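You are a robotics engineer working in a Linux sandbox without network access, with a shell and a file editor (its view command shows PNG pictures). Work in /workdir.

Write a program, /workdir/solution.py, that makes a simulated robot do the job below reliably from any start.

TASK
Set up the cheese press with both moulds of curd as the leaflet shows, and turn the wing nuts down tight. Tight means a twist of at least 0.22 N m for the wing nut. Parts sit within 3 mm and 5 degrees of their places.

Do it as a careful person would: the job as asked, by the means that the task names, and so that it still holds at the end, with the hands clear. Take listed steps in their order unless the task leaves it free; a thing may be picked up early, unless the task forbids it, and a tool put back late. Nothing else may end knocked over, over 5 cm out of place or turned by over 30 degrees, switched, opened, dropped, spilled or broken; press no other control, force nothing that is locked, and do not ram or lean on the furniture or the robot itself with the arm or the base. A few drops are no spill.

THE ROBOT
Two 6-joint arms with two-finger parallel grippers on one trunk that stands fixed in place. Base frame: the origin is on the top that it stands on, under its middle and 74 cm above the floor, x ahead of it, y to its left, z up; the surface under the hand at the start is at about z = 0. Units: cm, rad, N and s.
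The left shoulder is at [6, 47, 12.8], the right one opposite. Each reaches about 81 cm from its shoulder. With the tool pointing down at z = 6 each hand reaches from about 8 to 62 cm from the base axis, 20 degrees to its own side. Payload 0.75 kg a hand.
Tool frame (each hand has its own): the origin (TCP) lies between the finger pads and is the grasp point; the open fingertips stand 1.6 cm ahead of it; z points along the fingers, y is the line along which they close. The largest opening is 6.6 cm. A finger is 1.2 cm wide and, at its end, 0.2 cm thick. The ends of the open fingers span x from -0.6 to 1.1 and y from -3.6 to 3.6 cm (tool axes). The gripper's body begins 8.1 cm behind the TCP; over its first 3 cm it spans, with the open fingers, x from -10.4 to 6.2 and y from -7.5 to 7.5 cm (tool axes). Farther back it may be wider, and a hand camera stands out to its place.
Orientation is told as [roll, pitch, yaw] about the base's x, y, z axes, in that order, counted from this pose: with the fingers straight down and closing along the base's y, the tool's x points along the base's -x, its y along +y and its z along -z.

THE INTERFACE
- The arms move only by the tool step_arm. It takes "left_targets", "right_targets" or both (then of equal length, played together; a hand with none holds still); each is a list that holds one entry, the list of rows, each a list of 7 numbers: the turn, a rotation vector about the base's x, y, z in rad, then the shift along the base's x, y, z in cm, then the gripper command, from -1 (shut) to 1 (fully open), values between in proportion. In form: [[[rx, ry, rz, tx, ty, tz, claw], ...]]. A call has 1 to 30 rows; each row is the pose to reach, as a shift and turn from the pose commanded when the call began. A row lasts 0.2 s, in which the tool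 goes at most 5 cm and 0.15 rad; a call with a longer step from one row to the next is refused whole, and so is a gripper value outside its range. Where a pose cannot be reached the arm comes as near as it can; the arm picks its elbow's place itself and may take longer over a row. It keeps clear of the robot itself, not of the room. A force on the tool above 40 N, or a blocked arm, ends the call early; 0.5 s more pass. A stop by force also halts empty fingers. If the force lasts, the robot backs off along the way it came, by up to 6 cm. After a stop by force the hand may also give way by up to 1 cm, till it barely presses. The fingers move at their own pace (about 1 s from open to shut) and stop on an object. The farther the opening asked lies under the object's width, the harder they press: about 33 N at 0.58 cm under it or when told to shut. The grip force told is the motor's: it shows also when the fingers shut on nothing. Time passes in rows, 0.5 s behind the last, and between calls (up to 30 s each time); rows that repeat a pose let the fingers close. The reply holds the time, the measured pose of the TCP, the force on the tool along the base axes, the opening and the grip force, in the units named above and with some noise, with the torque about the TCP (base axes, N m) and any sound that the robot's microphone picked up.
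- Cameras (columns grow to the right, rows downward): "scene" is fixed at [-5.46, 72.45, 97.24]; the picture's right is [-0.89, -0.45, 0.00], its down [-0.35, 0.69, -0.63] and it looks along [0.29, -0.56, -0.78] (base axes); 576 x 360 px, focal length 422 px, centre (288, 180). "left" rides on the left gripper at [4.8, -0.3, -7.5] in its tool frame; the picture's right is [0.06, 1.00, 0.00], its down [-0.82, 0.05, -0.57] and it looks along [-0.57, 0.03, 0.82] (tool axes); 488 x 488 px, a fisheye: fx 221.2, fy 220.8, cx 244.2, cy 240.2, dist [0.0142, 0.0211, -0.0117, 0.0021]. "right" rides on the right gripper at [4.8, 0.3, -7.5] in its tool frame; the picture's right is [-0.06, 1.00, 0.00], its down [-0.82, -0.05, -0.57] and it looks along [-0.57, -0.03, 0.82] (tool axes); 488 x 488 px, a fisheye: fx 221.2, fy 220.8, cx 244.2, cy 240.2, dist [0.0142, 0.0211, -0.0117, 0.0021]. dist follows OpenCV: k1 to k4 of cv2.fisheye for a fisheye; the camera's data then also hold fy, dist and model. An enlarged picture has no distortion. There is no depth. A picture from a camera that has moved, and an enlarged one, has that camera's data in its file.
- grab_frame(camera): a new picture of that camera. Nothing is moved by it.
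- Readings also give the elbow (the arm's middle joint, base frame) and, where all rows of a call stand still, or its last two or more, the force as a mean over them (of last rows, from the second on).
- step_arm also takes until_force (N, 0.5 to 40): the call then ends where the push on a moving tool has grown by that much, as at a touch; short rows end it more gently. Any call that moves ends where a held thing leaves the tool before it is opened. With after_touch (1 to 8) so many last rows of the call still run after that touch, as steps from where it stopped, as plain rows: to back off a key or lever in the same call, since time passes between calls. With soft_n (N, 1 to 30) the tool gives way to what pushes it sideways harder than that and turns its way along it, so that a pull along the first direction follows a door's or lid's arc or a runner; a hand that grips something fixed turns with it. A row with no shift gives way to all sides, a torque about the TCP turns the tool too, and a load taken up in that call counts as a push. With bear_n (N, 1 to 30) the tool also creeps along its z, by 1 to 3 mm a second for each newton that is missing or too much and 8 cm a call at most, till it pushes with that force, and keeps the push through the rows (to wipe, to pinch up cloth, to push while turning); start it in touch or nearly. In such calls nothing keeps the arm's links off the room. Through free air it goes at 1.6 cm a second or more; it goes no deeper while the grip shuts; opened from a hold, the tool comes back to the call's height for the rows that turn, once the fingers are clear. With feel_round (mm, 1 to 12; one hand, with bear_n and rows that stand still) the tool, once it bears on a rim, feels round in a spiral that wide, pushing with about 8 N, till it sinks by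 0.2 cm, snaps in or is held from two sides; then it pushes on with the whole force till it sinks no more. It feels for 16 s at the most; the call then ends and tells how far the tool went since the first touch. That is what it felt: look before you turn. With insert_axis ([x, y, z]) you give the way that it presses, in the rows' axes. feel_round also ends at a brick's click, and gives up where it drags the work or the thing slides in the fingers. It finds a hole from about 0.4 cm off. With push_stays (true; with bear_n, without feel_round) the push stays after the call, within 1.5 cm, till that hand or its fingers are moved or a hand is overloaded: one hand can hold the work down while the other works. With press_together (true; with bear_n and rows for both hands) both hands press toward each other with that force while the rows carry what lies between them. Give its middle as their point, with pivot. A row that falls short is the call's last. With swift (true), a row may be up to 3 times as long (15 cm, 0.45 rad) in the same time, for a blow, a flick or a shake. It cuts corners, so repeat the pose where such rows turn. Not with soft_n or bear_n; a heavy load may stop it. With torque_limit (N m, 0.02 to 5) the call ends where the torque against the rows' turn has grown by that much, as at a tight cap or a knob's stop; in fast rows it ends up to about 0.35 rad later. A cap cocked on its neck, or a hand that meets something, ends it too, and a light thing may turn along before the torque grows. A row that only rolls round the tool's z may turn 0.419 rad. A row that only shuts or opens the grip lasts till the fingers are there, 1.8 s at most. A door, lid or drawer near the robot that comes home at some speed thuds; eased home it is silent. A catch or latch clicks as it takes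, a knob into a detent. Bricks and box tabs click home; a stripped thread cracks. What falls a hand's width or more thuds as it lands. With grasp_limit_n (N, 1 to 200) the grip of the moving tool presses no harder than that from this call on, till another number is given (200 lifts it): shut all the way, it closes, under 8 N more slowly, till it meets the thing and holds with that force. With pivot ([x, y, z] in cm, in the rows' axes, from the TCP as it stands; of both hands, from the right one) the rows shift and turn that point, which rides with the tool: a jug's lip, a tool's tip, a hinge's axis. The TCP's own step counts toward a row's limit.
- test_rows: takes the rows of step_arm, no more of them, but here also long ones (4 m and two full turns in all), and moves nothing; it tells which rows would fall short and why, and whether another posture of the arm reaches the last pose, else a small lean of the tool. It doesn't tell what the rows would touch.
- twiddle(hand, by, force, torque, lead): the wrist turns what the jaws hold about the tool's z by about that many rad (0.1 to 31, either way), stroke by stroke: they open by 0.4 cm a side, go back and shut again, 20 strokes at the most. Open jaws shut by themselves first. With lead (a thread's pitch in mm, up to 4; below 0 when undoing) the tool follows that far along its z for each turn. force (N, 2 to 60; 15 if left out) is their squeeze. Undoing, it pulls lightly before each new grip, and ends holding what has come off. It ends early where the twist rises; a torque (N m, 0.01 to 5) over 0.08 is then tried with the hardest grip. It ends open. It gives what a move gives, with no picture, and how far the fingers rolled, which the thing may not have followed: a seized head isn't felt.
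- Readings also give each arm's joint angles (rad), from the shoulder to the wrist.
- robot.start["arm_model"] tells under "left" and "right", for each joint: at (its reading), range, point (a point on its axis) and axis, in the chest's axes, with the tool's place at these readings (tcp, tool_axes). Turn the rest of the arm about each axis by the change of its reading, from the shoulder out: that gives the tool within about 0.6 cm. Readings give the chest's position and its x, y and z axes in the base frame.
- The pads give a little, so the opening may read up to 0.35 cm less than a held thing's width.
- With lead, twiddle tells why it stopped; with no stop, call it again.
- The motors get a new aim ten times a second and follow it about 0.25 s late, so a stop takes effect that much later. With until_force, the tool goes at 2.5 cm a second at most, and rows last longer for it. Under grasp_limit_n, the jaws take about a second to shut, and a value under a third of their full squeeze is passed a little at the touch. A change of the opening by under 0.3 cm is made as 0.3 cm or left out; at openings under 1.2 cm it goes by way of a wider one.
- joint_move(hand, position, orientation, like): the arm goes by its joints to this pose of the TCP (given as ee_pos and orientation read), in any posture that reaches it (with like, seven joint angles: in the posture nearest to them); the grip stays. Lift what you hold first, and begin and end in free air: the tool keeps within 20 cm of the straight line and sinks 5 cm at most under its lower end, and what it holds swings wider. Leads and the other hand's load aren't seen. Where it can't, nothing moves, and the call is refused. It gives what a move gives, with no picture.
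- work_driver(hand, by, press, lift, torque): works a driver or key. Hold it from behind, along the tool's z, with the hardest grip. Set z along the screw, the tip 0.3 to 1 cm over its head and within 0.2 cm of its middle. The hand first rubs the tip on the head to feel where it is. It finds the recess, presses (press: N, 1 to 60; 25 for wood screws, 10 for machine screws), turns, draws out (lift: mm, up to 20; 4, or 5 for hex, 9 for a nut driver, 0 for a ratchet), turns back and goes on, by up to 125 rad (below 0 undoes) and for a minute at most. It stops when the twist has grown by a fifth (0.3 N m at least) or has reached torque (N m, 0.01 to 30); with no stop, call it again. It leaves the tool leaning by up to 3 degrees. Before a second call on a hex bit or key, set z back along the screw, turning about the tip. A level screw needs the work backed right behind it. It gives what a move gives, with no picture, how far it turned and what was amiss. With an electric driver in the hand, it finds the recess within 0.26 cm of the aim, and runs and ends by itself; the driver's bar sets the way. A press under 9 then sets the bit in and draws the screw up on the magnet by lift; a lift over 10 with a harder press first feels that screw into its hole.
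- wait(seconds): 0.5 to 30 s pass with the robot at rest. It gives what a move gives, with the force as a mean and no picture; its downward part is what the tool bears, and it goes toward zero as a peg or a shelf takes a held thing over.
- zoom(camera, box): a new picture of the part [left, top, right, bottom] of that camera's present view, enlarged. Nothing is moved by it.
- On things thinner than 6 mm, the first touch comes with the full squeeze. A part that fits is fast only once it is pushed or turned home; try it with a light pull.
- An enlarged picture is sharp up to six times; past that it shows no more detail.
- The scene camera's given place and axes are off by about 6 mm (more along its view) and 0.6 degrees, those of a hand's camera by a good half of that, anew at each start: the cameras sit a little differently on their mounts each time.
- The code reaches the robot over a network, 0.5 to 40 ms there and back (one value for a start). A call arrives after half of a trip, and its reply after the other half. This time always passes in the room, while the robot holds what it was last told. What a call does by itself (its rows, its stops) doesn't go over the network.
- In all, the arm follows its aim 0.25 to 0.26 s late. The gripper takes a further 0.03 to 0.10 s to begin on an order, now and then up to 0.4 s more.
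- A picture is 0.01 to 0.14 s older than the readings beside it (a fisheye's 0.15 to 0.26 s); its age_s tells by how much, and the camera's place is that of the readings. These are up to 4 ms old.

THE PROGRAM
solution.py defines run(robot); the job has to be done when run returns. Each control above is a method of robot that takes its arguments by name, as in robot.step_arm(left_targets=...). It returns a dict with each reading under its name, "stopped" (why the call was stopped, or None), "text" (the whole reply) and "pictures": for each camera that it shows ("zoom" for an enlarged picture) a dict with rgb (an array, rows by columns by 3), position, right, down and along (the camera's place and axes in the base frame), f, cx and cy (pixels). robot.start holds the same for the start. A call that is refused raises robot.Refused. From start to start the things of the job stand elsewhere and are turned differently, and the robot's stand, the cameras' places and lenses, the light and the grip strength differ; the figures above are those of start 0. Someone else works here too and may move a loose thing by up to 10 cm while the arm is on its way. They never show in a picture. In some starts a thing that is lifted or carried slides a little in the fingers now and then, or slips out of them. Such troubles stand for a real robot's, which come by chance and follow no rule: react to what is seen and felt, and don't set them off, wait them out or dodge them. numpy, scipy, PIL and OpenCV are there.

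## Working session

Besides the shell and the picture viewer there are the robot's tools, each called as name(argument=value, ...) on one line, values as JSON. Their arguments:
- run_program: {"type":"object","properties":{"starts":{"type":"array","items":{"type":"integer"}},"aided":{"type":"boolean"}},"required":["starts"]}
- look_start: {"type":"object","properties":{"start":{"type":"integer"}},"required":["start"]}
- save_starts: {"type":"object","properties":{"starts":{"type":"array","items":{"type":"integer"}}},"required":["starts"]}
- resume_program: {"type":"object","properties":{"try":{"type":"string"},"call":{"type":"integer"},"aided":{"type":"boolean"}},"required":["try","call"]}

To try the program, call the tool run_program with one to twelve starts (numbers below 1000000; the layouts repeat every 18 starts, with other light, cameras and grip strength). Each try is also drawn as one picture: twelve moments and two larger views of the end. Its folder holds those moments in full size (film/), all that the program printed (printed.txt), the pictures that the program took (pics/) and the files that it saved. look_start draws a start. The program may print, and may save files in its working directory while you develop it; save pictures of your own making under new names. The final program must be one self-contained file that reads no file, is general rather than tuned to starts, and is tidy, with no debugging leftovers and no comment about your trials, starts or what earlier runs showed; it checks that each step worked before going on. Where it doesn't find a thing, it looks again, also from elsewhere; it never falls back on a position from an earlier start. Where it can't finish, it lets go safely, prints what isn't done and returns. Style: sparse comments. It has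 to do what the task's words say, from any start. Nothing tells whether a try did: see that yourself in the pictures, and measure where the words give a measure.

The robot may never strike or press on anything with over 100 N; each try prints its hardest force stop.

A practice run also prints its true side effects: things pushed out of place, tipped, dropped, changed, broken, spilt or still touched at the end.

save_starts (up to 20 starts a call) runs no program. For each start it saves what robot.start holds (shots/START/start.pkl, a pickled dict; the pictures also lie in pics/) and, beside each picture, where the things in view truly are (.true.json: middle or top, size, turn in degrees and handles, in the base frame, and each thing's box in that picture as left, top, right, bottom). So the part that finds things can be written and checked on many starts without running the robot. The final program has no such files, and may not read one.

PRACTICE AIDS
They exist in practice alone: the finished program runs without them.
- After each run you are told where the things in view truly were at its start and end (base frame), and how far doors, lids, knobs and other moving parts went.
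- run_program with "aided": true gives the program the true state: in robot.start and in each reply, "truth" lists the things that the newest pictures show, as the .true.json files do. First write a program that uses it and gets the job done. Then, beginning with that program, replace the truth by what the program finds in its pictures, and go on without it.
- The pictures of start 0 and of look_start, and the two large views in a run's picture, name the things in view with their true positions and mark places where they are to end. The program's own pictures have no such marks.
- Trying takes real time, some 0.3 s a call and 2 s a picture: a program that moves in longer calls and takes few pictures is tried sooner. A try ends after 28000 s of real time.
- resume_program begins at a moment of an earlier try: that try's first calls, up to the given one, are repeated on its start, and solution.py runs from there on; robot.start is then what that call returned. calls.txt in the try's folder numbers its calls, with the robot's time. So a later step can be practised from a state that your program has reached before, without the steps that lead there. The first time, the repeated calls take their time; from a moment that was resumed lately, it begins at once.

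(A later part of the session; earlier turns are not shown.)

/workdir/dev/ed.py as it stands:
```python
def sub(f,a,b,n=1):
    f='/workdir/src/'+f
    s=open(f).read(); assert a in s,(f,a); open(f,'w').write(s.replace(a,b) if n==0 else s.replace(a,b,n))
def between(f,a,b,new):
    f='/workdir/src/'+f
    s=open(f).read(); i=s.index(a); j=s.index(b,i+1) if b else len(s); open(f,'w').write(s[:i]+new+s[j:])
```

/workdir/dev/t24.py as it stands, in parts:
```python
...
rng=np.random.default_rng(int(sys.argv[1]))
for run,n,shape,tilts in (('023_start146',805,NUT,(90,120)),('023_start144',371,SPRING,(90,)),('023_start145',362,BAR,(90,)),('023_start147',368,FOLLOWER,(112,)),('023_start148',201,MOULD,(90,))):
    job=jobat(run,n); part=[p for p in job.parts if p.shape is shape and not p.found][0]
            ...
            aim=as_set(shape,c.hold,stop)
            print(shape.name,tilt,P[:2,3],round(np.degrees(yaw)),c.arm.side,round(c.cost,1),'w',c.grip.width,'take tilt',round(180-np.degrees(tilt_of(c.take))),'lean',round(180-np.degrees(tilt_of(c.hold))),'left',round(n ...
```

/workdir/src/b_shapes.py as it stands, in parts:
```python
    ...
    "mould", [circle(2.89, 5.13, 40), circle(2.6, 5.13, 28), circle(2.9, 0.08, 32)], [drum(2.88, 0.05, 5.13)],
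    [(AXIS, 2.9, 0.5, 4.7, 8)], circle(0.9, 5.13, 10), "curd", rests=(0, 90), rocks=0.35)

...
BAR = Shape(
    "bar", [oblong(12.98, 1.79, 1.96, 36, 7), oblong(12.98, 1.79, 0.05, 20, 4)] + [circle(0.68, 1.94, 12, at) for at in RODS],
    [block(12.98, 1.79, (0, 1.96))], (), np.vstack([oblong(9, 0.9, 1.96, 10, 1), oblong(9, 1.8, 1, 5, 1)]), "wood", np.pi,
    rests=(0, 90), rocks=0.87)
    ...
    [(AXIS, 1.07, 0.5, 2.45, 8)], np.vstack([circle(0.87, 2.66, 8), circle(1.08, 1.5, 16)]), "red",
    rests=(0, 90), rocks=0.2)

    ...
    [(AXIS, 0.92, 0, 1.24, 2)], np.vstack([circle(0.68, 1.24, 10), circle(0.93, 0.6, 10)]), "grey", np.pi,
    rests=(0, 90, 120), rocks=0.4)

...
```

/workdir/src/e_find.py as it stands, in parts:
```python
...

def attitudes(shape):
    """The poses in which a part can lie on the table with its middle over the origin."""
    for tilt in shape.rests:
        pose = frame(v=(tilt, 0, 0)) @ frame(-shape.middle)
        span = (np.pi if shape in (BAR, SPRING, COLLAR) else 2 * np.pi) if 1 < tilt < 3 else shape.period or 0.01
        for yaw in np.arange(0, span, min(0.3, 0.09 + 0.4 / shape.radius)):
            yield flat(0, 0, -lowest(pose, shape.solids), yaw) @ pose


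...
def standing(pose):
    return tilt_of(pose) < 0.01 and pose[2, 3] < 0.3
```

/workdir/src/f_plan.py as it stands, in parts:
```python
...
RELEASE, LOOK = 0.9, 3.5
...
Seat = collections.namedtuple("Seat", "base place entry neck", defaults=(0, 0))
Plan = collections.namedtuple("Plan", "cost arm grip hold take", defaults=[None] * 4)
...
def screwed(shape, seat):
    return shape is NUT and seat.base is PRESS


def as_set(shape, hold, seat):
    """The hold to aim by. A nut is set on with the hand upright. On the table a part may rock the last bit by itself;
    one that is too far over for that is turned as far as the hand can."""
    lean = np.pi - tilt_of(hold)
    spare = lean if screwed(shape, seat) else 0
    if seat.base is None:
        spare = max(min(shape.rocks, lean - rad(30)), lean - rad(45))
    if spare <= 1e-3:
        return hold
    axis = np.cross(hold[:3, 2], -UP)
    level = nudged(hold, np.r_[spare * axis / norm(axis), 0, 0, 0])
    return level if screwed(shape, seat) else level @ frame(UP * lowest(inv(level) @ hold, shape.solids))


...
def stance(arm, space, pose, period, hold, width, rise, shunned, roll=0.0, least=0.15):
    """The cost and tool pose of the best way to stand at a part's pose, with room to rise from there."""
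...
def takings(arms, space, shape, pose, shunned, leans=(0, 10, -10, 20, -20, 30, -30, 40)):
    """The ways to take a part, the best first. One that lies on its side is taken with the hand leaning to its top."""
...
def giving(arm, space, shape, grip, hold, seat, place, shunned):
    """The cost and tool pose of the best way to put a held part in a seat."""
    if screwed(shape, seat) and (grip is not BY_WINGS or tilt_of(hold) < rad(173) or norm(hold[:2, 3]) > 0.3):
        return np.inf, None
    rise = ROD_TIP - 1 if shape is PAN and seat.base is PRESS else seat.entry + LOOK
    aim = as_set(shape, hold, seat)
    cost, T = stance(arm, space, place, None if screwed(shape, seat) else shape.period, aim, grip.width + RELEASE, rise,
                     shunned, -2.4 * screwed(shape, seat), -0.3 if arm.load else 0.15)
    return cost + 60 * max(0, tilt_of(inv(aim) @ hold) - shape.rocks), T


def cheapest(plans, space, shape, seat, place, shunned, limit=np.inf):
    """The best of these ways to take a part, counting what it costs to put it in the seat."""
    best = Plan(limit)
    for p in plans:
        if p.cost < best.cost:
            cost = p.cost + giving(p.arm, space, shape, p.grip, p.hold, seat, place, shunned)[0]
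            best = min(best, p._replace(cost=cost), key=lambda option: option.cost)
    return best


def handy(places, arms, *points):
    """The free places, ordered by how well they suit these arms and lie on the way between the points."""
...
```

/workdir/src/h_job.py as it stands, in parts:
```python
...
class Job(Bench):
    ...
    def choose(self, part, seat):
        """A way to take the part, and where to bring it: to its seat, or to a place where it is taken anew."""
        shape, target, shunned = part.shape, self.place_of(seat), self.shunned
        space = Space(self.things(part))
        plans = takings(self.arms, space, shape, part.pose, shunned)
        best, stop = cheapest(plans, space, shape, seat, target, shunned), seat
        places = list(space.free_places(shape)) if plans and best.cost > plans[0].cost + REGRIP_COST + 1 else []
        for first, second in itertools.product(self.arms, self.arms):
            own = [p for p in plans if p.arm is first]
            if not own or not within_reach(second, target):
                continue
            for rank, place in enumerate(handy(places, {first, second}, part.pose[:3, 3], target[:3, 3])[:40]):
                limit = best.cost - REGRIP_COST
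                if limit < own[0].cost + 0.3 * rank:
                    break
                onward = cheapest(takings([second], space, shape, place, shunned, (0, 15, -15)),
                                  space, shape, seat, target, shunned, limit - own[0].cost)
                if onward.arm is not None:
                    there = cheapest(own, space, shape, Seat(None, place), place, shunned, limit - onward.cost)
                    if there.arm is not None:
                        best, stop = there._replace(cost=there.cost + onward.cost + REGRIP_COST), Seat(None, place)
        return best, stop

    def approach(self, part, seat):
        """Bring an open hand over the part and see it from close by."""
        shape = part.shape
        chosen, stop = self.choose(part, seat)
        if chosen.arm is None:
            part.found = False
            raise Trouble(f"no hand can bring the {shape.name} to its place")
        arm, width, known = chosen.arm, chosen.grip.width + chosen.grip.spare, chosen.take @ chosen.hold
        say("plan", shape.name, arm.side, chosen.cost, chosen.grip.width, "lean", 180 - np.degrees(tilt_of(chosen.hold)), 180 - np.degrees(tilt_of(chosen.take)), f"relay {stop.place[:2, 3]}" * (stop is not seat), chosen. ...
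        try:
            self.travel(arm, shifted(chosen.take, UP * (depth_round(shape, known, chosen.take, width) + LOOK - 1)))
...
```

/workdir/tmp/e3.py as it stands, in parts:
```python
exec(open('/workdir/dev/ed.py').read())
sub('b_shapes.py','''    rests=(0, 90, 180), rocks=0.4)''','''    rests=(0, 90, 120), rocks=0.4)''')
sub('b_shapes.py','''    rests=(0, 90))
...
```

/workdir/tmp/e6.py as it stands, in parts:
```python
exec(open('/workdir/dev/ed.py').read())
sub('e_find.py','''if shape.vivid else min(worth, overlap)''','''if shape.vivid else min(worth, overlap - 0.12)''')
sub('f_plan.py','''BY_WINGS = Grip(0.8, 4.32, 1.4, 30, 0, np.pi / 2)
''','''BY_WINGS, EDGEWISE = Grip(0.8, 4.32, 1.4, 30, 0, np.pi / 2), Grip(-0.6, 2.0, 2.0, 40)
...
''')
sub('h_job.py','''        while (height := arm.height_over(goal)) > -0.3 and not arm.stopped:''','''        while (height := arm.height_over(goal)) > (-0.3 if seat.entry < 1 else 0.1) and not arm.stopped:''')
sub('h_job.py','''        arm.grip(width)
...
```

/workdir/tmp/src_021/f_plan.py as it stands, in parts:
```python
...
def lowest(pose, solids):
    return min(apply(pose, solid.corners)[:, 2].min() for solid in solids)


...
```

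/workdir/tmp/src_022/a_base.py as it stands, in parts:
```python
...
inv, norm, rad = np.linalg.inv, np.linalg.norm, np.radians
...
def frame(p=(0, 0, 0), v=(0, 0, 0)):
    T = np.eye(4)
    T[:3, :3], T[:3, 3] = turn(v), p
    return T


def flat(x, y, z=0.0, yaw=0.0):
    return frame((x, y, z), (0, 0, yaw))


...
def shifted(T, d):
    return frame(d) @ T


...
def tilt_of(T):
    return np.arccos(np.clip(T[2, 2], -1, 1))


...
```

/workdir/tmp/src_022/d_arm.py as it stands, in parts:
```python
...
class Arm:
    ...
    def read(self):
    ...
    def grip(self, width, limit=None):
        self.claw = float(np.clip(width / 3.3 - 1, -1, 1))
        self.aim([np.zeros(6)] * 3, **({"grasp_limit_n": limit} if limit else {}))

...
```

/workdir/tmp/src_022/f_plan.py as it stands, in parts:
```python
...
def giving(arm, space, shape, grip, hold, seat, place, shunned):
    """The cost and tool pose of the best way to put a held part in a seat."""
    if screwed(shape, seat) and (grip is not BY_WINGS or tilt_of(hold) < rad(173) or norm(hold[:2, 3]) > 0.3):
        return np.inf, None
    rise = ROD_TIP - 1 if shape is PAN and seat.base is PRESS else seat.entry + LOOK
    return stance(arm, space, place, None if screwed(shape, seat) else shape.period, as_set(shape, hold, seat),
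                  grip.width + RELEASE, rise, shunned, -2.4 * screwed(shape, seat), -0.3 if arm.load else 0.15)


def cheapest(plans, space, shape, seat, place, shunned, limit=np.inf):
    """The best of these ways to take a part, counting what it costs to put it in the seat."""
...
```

```bash
cd /workdir && cat > tmp/e7.py <<'E'
exec(open('/workdir/dev/ed.py').read())
between('f_plan.py','def as_set(','    if spare <= 1e-3:','''def as_set(shape, hold, seat):
    """The hold to aim by. A nut is set on with the hand upright; on the table a part may rock the last bit by itself."""
    lean = np.pi - tilt_of(hold)
    spare = lean if screwed(shape, seat) else min(shape.rocks, lean - rad(30)) if standing(seat.place) else 0
''')
between('f_plan.py','    aim = as_set(shape, hold, seat)\n','def cheapest(','''    return stance(arm, space, place, None if screwed(shape, seat) else shape.period, as_set(shape, hold, seat),
                  grip.width + RELEASE, rise, shunned, -2.4 * screwed(shape, seat), -0.3 if arm.load else 0.15)


''')
sub('b_shapes.py','rests=(0, 90, 120), rocks=0.4','rests=(0, 90, 120), rocks=0.5')
sub('b_shapes.py','rests=(0, 90), rocks=0.35','rests=(0, 90), rocks=0.45')
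sub('b_shapes.py','rests=(0, 90), rocks=0.2','rests=(0, 90), rocks=0.3')
sub('e_find.py','''def attitudes(shape):
    """The poses in which a part can lie on the table with its middle over the origin."""
    for tilt in shape.rests:
        pose = frame(v=(tilt, 0, 0)) @ frame(-shape.middle)
        span''','''def laid(shape, tilt, yaw):
    """A part on the table with its middle over the origin, tilted toward its -y."""
    pose = frame(v=(tilt, 0, 0)) @ frame(-shape.middle)
    return flat(0, 0, -lowest(pose, shape.solids), yaw) @ pose


def attitudes(shape):
    """The poses in which a part can lie."""
    for tilt in shape.rests:
        span''')
sub('e_find.py','''            yield flat(0, 0, -lowest(pose, shape.solids), yaw) @ pose
''','''            yield laid(shape, tilt, yaw)
''')
sub('h_job.py','''        best, stop = cheapest(plans, space, shape, seat, target, shunned), seat
''','''        fallen = tilt_of(part.pose) > 0.5
        best, stop = cheapest([] if fallen else plans, space, shape, seat, target, shunned), seat
''')
sub('h_job.py','''Seat(None, place)
        return best, stop
''','''Seat(None, place)
        return self.turn_round(part, plans, space, places) if fallen and best.cost > 22 + 10 * (shape is BAR) else (best, stop)

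    def turn_round(self, part, plans, space, places):
        """A way to lay a fallen part down anew with its top toward the arm, from where it can be set upright."""
        options = [(Plan(np.inf), None)]
        for arm in {p.arm for p in plans}:
            for place in handy(places, [arm], part.pose[:3, 3])[:12]:
                x, y, _ = arm.chain.shoulder - place[:3, 3]
                lying = shifted(laid(part.shape, part.shape.rests[1], np.arctan2(x, -y)), place[:3, 3])
                if any(tilt_of(p.take) < rad(142) for p in takings([arm], space, part.shape, lying, self.shunned)):
                    seat = Seat(None, lying)
                    options.append((cheapest([p for p in plans if p.arm is arm], space, part.shape, seat, lying, self.shunned), seat))
        return min(options, key=lambda option: option[0].cost)
''')
E
python tmp/e7.py; sed -i "s/'relay' if stop is not seat else ''/'LAY' if tilt_of(stop.place)>.5 else 'relay' if stop is not seat else ''/; s/,('023_start145',362,BAR,(90,))//" dev/t24.py
(python dev/t24.py 1 > tmp/o1.txt 2>&1 &  python dev/t24.py 2 > tmp/o2.txt 2>&1; wait); sort -s -k1,2 tmp/o1.txt tmp/o2.txt
```

```text
follower 112 [12. 27.] 353 left 16.2 w 2.8 take tilt 42 lean 70 left 37 relay 29.7
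follower 112 [36. 24.] 261 left 17.1 w 2.8 take tilt 25 lean 87 left 37 relay 29.7
follower 112 [45. -9.] 195 left 16.4 w 2.8 take tilt 35 lean 77 left 37 relay 46.2
follower 112 [42.  3.] 58 right 20.7 w 2.8 take tilt 38 lean 77 left 37 relay 45.5
follower 112 [12. 24.] 349 left 16.4 w 2.8 take tilt 35 lean 77 left 37 relay 27.8
follower 112 [27. 30.] 279 left 17.0 w 2.8 take tilt 35 lean 77 left 37 relay 30.3
follower 112 [45. -3.] 333 right 16.7 w 2.8 take tilt 35 lean 77 left 37 relay 55.4
follower 112 [15. 21.] 169 left 17.3 w 2.8 take tilt 25 lean 87 left 37 relay 28.5
follower 112 [30. 21.] 39 left 17.6 w 2.8 take tilt 42 lean 70 left 37 relay 25.2
follower 112 [36. -3.] 38 right 17.3 w 2.8 take tilt 35 lean 77 left 37 relay 44.8
mould 90 [18. 24.] 42 left 12.4 w 5.8 take tilt 35 lean 55 left 25 relay 15.4
mould 90 [24. 18.] 224 left 12.6 w 5.8 take tilt 25 lean 65 left 26 relay 19.2
mould 90 [21. 18.] 221 left 12.6 w 5.8 take tilt 25 lean 65 left 26 relay 19.1
mould 90 [ 42. -24.] 330 right 13.3 w 5.8 take tilt 25 lean 65 left 26 relay 23.0
mould 90 [18. 27.] 190 left 12.9 w 5.8 take tilt 25 lean 65 left 26 relay 16.2
mould 90 [45. -9.] 318 right 12.6 w 5.8 take tilt 35 lean 55 left 25 relay 38.8
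mould 90 [12.  6.] 245 left 4.5 w 5.8 take tilt 15 lean 90 left 0 LAY 18.5
mould 90 [21. 30.] 232 left 13.3 w 5.8 take tilt 25 lean 65 left 26 relay 15.2
mould 90 [42.  0.] 146 left 17.0 w 5.8 take tilt 15 lean 75 left 26 relay 14.2
mould 90 [27. 21.] 214 left 12.5 w 5.8 take tilt 25 lean 65 left 26 relay 18.9
spring 90 [ 12. -15.] 48 right 13.6 w 2.15 take tilt 35 lean 55 left 17 relay 38.9
spring 90 [24. 27.] 145 left 12.1 w 2.15 take tilt 35 lean 55 left 17 relay 22.3
spring 90 [42.  9.] 94 left 15.2 w 2.15 take tilt 35 lean 55 left 17 relay 28.0
spring 90 [12. 33.] 270 left 13.7 w 2.15 take tilt 42 lean 48 left 17 relay 7.8
spring 90 [ 9. 12.] 175 left 12.6 w 2.15 take tilt 25 lean 65 left 17 relay 26.6
spring 90 [ 15. -18.] 348 right 14.7 w 2.15 take tilt 25 lean 65 left 17 relay 37.4
spring 90 [33. 33.] 246 left 12.7 w 2.15 take tilt 35 lean 55 left 17 relay 19.0
spring 90 [ 21. -21.] 67 right 13.3 w 2.15 take tilt 42 lean 48 left 17 relay 38.0
spring 90 [21. 21.] 124 left 12.4 w 2.15 take tilt 35 lean 55 left 17 relay 22.9
spring 90 [ 33. -30.] 321 right 11.9 w 2.15 take tilt 35 lean 55 left 17 relay 28.8
wing nut 90 [ 24. -30.] 342 right 11.4 w 4.32 take tilt 25 lean 65 left 29 relay 3.2
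wing nut 90 [24. 27.] 52 left 9.8 w 4.32 take tilt 25 lean 65 left 29 relay 2.5
wing nut 90 [ 42. -15.] 112 right 11.6 w 4.32 take tilt 25 lean 65 left 29 relay 3.1
wing nut 90 [45.  0.] 152 left 11.8 w 4.32 take tilt 25 lean 65 left 29 relay 2.0
wing nut 90 [15.  9.] 147 left 10.0 w 4.32 take tilt 25 lean 65 left 29 relay 5.4
wing nut 120 [ 42. -12.] 198 NONE 1 4.9
wing nut 120 [ 9. 24.] 271 left 16.3 w 4.32 take tilt 48 lean 72 left 29 relay 5.3
wing nut 120 [  9. -15.] 194 right 2.1 w 4.32 take tilt 15 lean 105 left 0 LAY 9.9
wing nut 120 [ 42. -18.] 284 right 3.0 w 4.32 take tilt 0 lean 120 left 0 LAY 4.4
wing nut 120 [ 18. -21.] 109 right 1.9 w 4.32 take tilt 15 lean 105 left 0 LAY 4.5
wing nut 90 [42. -6.] 107 NONE 1 4.4
wing nut 90 [15.  3.] 293 left 14.6 w 4.32 take tilt 15 lean 75 left 29 relay 8.5
wing nut 90 [21. 24.] 216 left 9.4 w 4.32 take tilt 25 lean 65 left 29 relay 2.4
wing nut 90 [ 9. 27.] 262 left 10.5 w 4.32 take tilt 25 lean 65 left 29 relay 3.3
wing nut 90 [45. 30.] 20 left 9.8 w 4.32 take tilt 25 lean 65 left 29 relay 2.8
wing nut 120 [12. 21.] 99 left 16.1 w 4.32 take tilt 42 lean 78 left 29 relay 5.3
wing nut 120 [12. 30.] 202 NONE 1 4.6
wing nut 120 [ 33. -18.] 54 right 17.3 w 4.32 take tilt 42 lean 78 left 29 relay 4.9
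wing nut 120 [ 39. -27.] 241 right 18.1 w 4.32 take tilt 42 lean 78 left 29 relay 4.7
wing nut 120 [ 21. -21.] 152 NONE 1 4.3
```

```bash
cd /workdir && wc -l src/*.py dev/*.py && cat build.sh && cat src/a_base.py src/b_shapes.py
```

```text
   139 src/a_base.py
   205 src/b_shapes.py
   139 src/c_vision.py
   276 src/d_arm.py
   249 src/e_find.py
   235 src/f_plan.py
   239 src/g_bench.py
   421 src/h_job.py
     4 dev/blob.py
    77 dev/c1.py
    59 dev/c2.py
    23 dev/c3.py
    21 dev/c4.py
    62 dev/c5.py
    34 dev/c6.py
    57 dev/cal1.py
    41 dev/cal2.py
    10 dev/cal3.py
    35 dev/cal4.py
    24 dev/cal5.py
    12 dev/calls.py
    69 dev/core0.py
   104 dev/debug.py
     6 dev/ed.py
     8 dev/fake.py
    28 dev/geo1.py
    14 dev/main.py
    38 dev/main_drop.py
    63 dev/off.py
    14 dev/slips.py
     4 dev/sounds.py
     2 dev/state.py
    53 dev/t1.py
    24 dev/t10.py
    14 dev/t11.py
    12 dev/t12.py
    12 dev/t13.py
    16 dev/t14.py
     9 dev/t15.py
    42 dev/t16.py
    11 dev/t17.py
    38 dev/t18.py
    26 dev/t19.py
    15 dev/t2.py
    49 dev/t20.py
    15 dev/t21.py
    14 dev/t22.py
    29 dev/t23.py
    19 dev/t24.py
    34 dev/t3.py
    12 dev/t4.py
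    31 dev/t5.py
    51 dev/t6.py
    10 dev/t7.py
    10 dev/t8.py
    14 dev/t9.py
    23 dev/x1.py
    31 dev/x2.py
    34 dev/x3.py
    22 dev/x_kin.py
    44 dev/x_lib.py
  3426 total
#!/bin/bash
cd /workdir && cat src/*.py dev/debug.py ${1:-dev/main.py} > solution.py && python -c "exec(open('solution.py').read())" && wc -l solution.py
"""Assemble the cheese press with two arms, guided by the hand cameras."""
import collections
import contextlib
import functools
import itertools

import cv2
import numpy as np
from scipy.spatial import ConvexHull
from scipy.spatial.transform import Rotation

inv, norm, rad = np.linalg.inv, np.linalg.norm, np.radians
UP = np.array([0.0, 0.0, 1.0])


class Trouble(Exception):
    """A step did not work; it may be tried again."""


# ---------------------------------------------------------------- poses

def turn(v):
    return cv2.Rodrigues(np.array(v, float))[0] if np.ndim(v) == 1 else Rotation.from_rotvec(v).as_matrix()


def turn_of(R):
    axis, cosine = np.array([R[2, 1] - R[1, 2], R[0, 2] - R[2, 0], R[1, 0] - R[0, 1]]) / 2, (R.trace() - 1) / 2
    if cosine < -0.9:
        return Rotation.from_matrix(R).as_rotvec()
    return axis * np.arctan2(norm(axis), cosine) / max(norm(axis), 1e-15)


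def frame(p=(0, 0, 0), v=(0, 0, 0)):
    T = np.eye(4)
    T[:3, :3], T[:3, 3] = turn(v), p
    return T


def flat(x, y, z=0.0, yaw=0.0):
    return frame((x, y, z), (0, 0, yaw))


def apply(T, P):
    return np.asarray(P) @ T[:3, :3].T + T[:3, 3]


def nudged(T, d):
    """T turned about its own origin by d[:3] and shifted by d[3:], in base axes."""
    N = T.copy()
    N[:3, :3] = turn(d[:3]) @ T[:3, :3]
    N[:3, 3] += d[3:]
    return N


def shifted(T, d):
    return frame(d) @ T


def gap(A, B):
    """The nudge that takes B to A."""
    return np.concatenate([turn_of(A[:3, :3] @ B[:3, :3].T), A[:3, 3] - B[:3, 3]])


def yaw_of(T):
    return np.arctan2(T[1, 0], T[0, 0])


def tilt_of(T):
    return np.arccos(np.clip(T[2, 2], -1, 1))


def lowest(pose, solids):
    return min(apply(pose, solid.corners)[:, 2].min() for solid in solids)


def wrap(a, period=2 * np.pi):
    return (a + period / 2) % period - period / 2


def hand_pose(p, yaw, lean=0.0):
    """Fingers down, turned by yaw and leaning about their closing line, away from the camera."""
    return frame(p, (0, 0, yaw)) @ frame(v=(0, np.pi - lean, 0))


def jacobian(f, n, h=1e-5):
    f0 = f(np.zeros(n))
    return f0, np.stack([(f(h * e) - f0) / h for e in np.eye(n)], -1)


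class Chain:
    """Kinematics of one arm."""
    JOINTS = [0, 1, 3, 4, 5, 6]

    def __init__(self, model, chest):
        self.chest = frame(chest)
        self.at, self.range, self.points, axes = (
            np.array(model[k], float)[self.JOINTS] for k in ("at", "range", "point", "axis"))
        self.axes = axes / norm(axes, axis=1, keepdims=True)
        self.tool = frame(model["tcp"], turn_of(np.array(model["tool_axes"]).T))
        tool, axes, points = self.links(np.zeros(6))
        self.from_zero, self.signs, self.shoulder, self.wrist = inv(tool), np.sign(axes.sum(1)), points[1], points[4]
        upper, fore = points[2] - points[1], points[4] - points[2]
        self.upper, self.fore, self.kink = norm(upper), norm(fore), np.arctan2(upper[0], upper[2])

    def links(self, q):
        """The tool's pose, and each joint's axis and a point on it."""
        T, axes, points = self.chest, [], []
        for angle, w, p in zip(q - self.at, self.axes, self.points):
            axes.append(T[:3, :3] @ w)
            points.append(apply(T, p))
            step = frame(p, angle * w)
            step[:3, 3] -= step[:3, :3] @ p
            T = T @ step
        return T @ self.tool, np.array(axes), np.array(points)

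    def pose(self, q):
        return self.links(q)[0]

    def motion(self, q):
        T, axes, points = self.links(q)
        return T, np.r_[axes.T, np.cross(axes, T[:3, 3] - points).T]

    def solve(self, T, near):
        """Joint angles for T with the elbow up and the wrist set as in near, or None."""
        moved = T @ self.from_zero
        x, y, z = apply(moved, self.wrist) - self.shoulder
        cosine = (x * x + y * y + z * z - self.upper ** 2 - self.fore ** 2) / (2 * self.upper * self.fore)
        if abs(cosine) > 0.99 or np.hypot(x, y) < 6:
            return None
        bearing, bend = np.arctan2(y, x), np.arccos(cosine)
        upper = np.arctan2(np.hypot(x, y), z) - np.arctan2(self.fore * np.sin(bend), self.upper + self.fore * cosine)
        M = turn((0, -upper - bend, 0)) @ turn((0, 0, -bearing)) @ moved[:3, :3]
        twist, pitch, roll = np.arctan2(M[1, 2], M[0, 2]), np.arccos(min(M[2, 2], 1)), np.arctan2(M[2, 1], -M[2, 0])
        if np.cos(twist - self.signs[3] * near[3]) < 0:
            twist, pitch, roll = twist + np.pi, -pitch, roll + np.pi
        return near + wrap(self.signs * (bearing, upper - self.kink, bend + self.kink, twist, pitch, roll) - near)

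    def within(self, q, margin=0.06):
        return bool(np.all(q > self.range[:, 0] + margin) and np.all(q < self.range[:, 1] - margin))


# ---------------------------------------------------------------- shapes

class Solid:
    """A convex body."""

    def __init__(self, corners):
        self.corners = np.array(corners, float)
        self.planes = np.unique(ConvexHull(self.corners).equations.round(5), axis=0)
        self.middle = (self.corners.min(0) + self.corners.max(0)) / 2
        self.radius = norm(self.corners - self.middle, axis=1).max()

    def outside(self, P):
        """About how far each point lies outside."""
        return (self.planes[:, :3] @ P.T + self.planes[:, 3:]).max(0)

    def maybe_hides(self, eye, P):
        rays = P - eye
        return norm(np.cross(rays, self.middle - eye), axis=1) < (self.radius + 0.5) * norm(rays, axis=1)

    def hides(self, eye, P, grow):
        a = self.planes[:, :3] @ eye + self.planes[:, 3] - grow
        b = P @ self.planes[:, :3].T + self.planes[:, 3] - grow
        t = a / np.where(np.abs(a - b) < 1e-9, 1e-9, a - b)
        enter = np.where(b < a, t, 0).max(1).clip(0)
        leave = np.where(b < a, 1, t).min(1).clip(None, 1)
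        return enter < leave

    def shell(self, pitch):
        """Points spread over the surface."""
        low, high = self.corners.min(0), self.corners.max(0)
        P = grid(*(np.linspace(a, b, int((b - a) / pitch) + 2) for a, b in zip(low, high)))
        for _ in range(3):
            out = P @ self.planes[:, :3].T + self.planes[:, 3]
            P = P - out.max(1).clip(0)[:, None] * self.planes[out.argmax(1), :3]
        return P[self.outside(P) > -0.3]


def grid(*ranges):
    return np.stack(np.meshgrid(*ranges, indexing="ij"), -1).reshape(-1, len(ranges)).astype(float)


def block(x, y, z):
    """A box; a single number stands for a span to both sides."""
    return Solid(grid(*((-s, s) if np.isscalar(s) else s for s in (x, y, z))))


def drum(r, z0, z1, at=(0, 0), top=None):
    a = np.arange(20) * np.pi / 10
    return Solid([(at[0] + s * np.cos(t), at[1] + s * np.sin(t), z) for t in a for s, z in ((r, z0), (top or r, z1))])


def line(a, b, n):
    """Points on an edge. Each has its direction, whether hue alone tells it, and the side from which it shows."""
    a, b = np.array(a, float), np.array(b, float)
    t = (np.arange(n)[:, None] + 0.75) / (n + 0.5)
    return np.c_[a + t * (b - a), np.tile((b - a) / norm(b - a), (n, 1)), np.zeros((n, 2))]


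def circle(r, z, n, at=(0, 0)):
    a = (np.arange(n) + 0.5) * 2 * np.pi / n
    return np.c_[at[0] + r * np.cos(a), at[1] + r * np.sin(a), np.full(n, z), -np.sin(a), np.cos(a), np.zeros((n, 3))]


def oblong(x, y, z, nx, ny, corner=0.2):
    return np.vstack([line((s * (corner - x), -s * y, z), (s * (x - corner), -s * y, z), nx) for s in (1, -1)]
                     + [line((s * x, s * (corner - y), z), (s * x, s * (y - corner), z), ny) for s in (1, -1)])


def by_hue(loop):
    return loop + np.eye(8)[6]


def from_outside(loop):
    return loop + np.eye(8)[7]


def from_inside(loop):
    return loop - np.eye(8)[7]


class Shape:
    """What is known of a thing: its edges, solid bulk and round sides, points that show its colour, the turn after
    which it looks the same, the tilts at which it can lie, and the tilt from which it rocks back upright."""

    def __init__(self, name, edges, solids, sides=(), skin=None, colour=None, period=None, height=0, rests=(0,), rocks=0.0):
        self.name, self.edges, self.solids, self.sides = name, np.vstack(edges), solids, sides
        self.skin = None if skin is None else skin[:, :3]
        self.colour, self.period, self.rests, self.rocks = colour, period, rad(rests), rocks
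        self.shell = np.vstack([s.shell(max(0.6, s.radius / 14)) for s in solids] or [self.edges[:, :3]])
        self.radius, self.height = norm(self.shell[:, :2], axis=1).max(), max(height, self.shell[:, 2].max())
        self.middle = UP * self.height / 2
        self.vivid, self.rough = colour in ("red", "wood", "blue"), 0.07 * (colour == "red")

    def outline(self, eye):
        """The edge points that can be seen from eye, in the thing's own frame."""
        E = self.edges
        parts = [E[E[:, 7] * np.sum(np.cross(E[:, 3:6], UP) * (eye - E[:, :3]), 1) >= 0]]
        for at, r, z0, z1, n in self.sides:
            d = eye[:2] - at
            if norm(d) > r * 1.2:
                for a in np.arctan2(d[1], d[0]) + np.arccos(r / norm(d)) * np.array([1, -1]):
                    x, y = at[0] + r * np.cos(a), at[1] + r * np.sin(a)
                    parts.append(line((x, y, z0), (x, y, z1), n))
        E = np.vstack(parts)
        for solid in self.solids:
            E = E[~solid.hides(eye, E[:, :3], -0.025)]
        return E


AXIS = (0.0, 0.0)
RODS, RINGS = ((10.8, 0.0), (-10.8, 0.0)), ((3.9, 0.0), (-3.9, 0.0))
BASE_TOP, SHOULDER, ROD_TIP = 2.38, 14.3, 16.12

PRESS = Shape(
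    "press",
    [oblong(13, 7, BASE_TOP, 32, 18), oblong(13, 7, 0, 16, 8), oblong(8.68, 5.18, BASE_TOP, 16, 9)]
    + [circle(0.3, ROD_TIP, 12, at) for at in RODS] + [circle(0.4, ROD_TIP - 0.23, 8, at) for at in RODS],
    [block(13, 7, (0, BASE_TOP))] + [drum(0.59, BASE_TOP, SHOULDER, at) for at in RODS]
    + [drum(0.39, SHOULDER, ROD_TIP - 0.23, at) for at in RODS]
    + [drum(0.39, ROD_TIP - 0.23, ROD_TIP, at, 0.3) for at in RODS],
    [(at, 0.6, 4.5, SHOULDER - 0.3, 14) for at in RODS] + [(at, 0.4, SHOULDER + 0.4, ROD_TIP - 0.3, 4) for at in RODS],
    oblong(12, 6, BASE_TOP, 12, 6), "wood", np.pi)

PAN = Shape(
    "whey pan",
    [by_hue(oblong(8.43, 4.93, 0.25, 30, 24, 0.8)), by_hue(from_inside(oblong(8.5, 5, 2.1, 36, 28, 0.8)))]
    + [loop for at in RINGS for loop in (
        circle(3.085, 0.8, 24, at), circle(3.32, 0.8, 36, at), from_outside(circle(3.35, 0.3, 30, at)),
        from_inside(circle(2.98, 0.3, 36, at)), from_outside(circle(2.99, 0.7, 36, at)))],
    [block(8.48, (s * 4.72, s * 4.98), (0.3, 2.1)) for s in (1, -1)]
    + [block((s * 8.22, s * 8.48), 4.98, (0.3, 2.1)) for s in (1, -1)] + [block(8.42, 4.92, (0, 0.28))],
    (), np.vstack([oblong(8.15, 4.65, 1.5, 8, 5), oblong(8.55, 5.05, 1.5, 8, 5)]), "blue", np.pi, height=2.4)

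MOULD = Shape(
    "mould", [circle(2.89, 5.13, 40), circle(2.6, 5.13, 28), circle(2.9, 0.08, 32)], [drum(2.88, 0.05, 5.13)],
    [(AXIS, 2.9, 0.5, 4.7, 8)], circle(0.9, 5.13, 10), "curd", rests=(0, 90), rocks=0.45)

FOLLOWER = Shape(
    "follower", [circle(2.5, 1.12, 40), circle(1.39, 3.87, 28), circle(2.5, 0.03, 32)],
    [drum(2.5, 0, 1.12), drum(1.39, 1.12, 3.87)], [(AXIS, 1.39, 1.5, 3.6, 6)],
    np.vstack([circle(0.8, 3.87, 8), circle(2, 1.12, 12), circle(2.51, 0.6, 12)]), "wood", rests=(0, 112, 180), rocks=0.65)

BAR = Shape(
    "bar", [oblong(12.98, 1.79, 1.96, 36, 7), oblong(12.98, 1.79, 0.05, 20, 4)] + [circle(0.68, 1.94, 12, at) for at in RODS],
    [block(12.98, 1.79, (0, 1.96))], (), np.vstack([oblong(9, 0.9, 1.96, 10, 1), oblong(9, 1.8, 1, 5, 1)]), "wood", np.pi,
    rests=(0, 90), rocks=0.87)

SPRING = Shape(
    "spring", [circle(1.07, 2.66, 28), circle(0.685, 2.66, 16), circle(1.07, 0.3, 20)], [drum(1.07, 0.3, 2.66)],
    [(AXIS, 1.07, 0.5, 2.45, 8)], np.vstack([circle(0.87, 2.66, 8), circle(1.08, 1.5, 16)]), "red",
    rests=(0, 90), rocks=0.3)

COLLAR = Shape(
    "collar", [circle(1.275, 0.97, 32), circle(0.46, 0.97, 14), circle(1.275, 0.02, 24)], [drum(1.275, 0, 0.97)],
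    [(AXIS, 1.275, 0, 0.97, 2)], np.vstack([circle(0.87, 0.97, 8), circle(1.28, 0.5, 16)]), "brass",
    rests=(0, 90), rocks=0.7)

WING = ((0.79, 1.24), (1.17, 2.45), (1.9, 2.45), (2.16, 2.12), (2.16, 0.9), (0.92, 0.27))
NUT = Shape(
    "wing nut",
    [circle(0.92, 1.24, 22), circle(0.425, 1.24, 16), circle(0.92, 0.03, 14)]
    + [line((s * a[0], y, a[1]), (s * b[0], y, b[1]), n) for s in (1, -1) for y in (0.215, -0.215)
       for a, b, n in zip(WING, WING[1:], (3, 3, 1, 2, 2))],
    [drum(0.92, 0, 1.24)] + [Solid([(s * x, y, z) for x, z in WING for y in (0.215, -0.215)]) for s in (1, -1)],
    [(AXIS, 0.92, 0, 1.24, 2)], np.vstack([circle(0.68, 1.24, 10), circle(0.93, 0.6, 10)]), "grey", np.pi,
    rests=(0, 90, 120), rocks=0.5)


def on_card(u, v):
    return u, -9.65 + v * 0.451, v * 0.892


CARD = Shape(
    "leaflet",
    [line(on_card(-21, v), on_card(21, v), n) for v, n in ((0, 30), (14, 12), (29.7, 30))]
    + [line(on_card(s * u, 0.8), on_card(s * u, v), n) for s in (1, -1)
       for u, v, n in ((4.05, 26.6, 7), (12.15, 26.6, 7), (21, 29.7, 24))],
    [Solid([(x, y, z) for x in (21, -21) for y, z in ((-9.65, 0), (3.75, 26.5), (9.65, 0))])])

FINGERTIP = 1.66
RAIL = block((-2.3, 2.7), 7.5, (-10.6, -8))
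HAND = [RAIL, Solid([(x, s * y, z) for x, y in ((2.7, 7.5), (4.6, 4)) for s in (1, -1) for z in (-10.6, -8.8)]),
        block((2.7, 6.2), 1.6, (-10, -7.7)), block((-10.5, -2.3), 2.6, (-14.6, -9.6)), drum(4.5, -24, -10.6)]


@functools.lru_cache(64)
def fingers(width):
    """The two fingers in the tool's frame."""
    sections = ((FINGERTIP, -0.25, 0.85, 0.2), (-1, -0.8, 1.45, 1.25), (-5, -2, 2.5, 3.0), (-8, -2, 2.5, 3.4))
    return [Solid([(x, side * (width / 2 + y), z) for z, *xs, thick in sections for x in xs for y in (0, thick)])
            for side in (1, -1)]


OPEN_HAND = np.vstack([solid.shell(1.5) for solid in HAND[:4] + fingers(6.6)])


def finger_outline(width):
    y, edges = width / 2, []
    for s in (1, -1):
        edges += [line((0.82, s * y, FINGERTIP), (-0.2, s * y, FINGERTIP), 10),
                  line((-0.2, s * y, FINGERTIP), (-0.78, s * y, -2), 16),
                  line((0.82, s * (y + 0.07), FINGERTIP), (1.37, s * (y + 1.19), -1), 12)]
    return Shape("fingers", edges, [])
```

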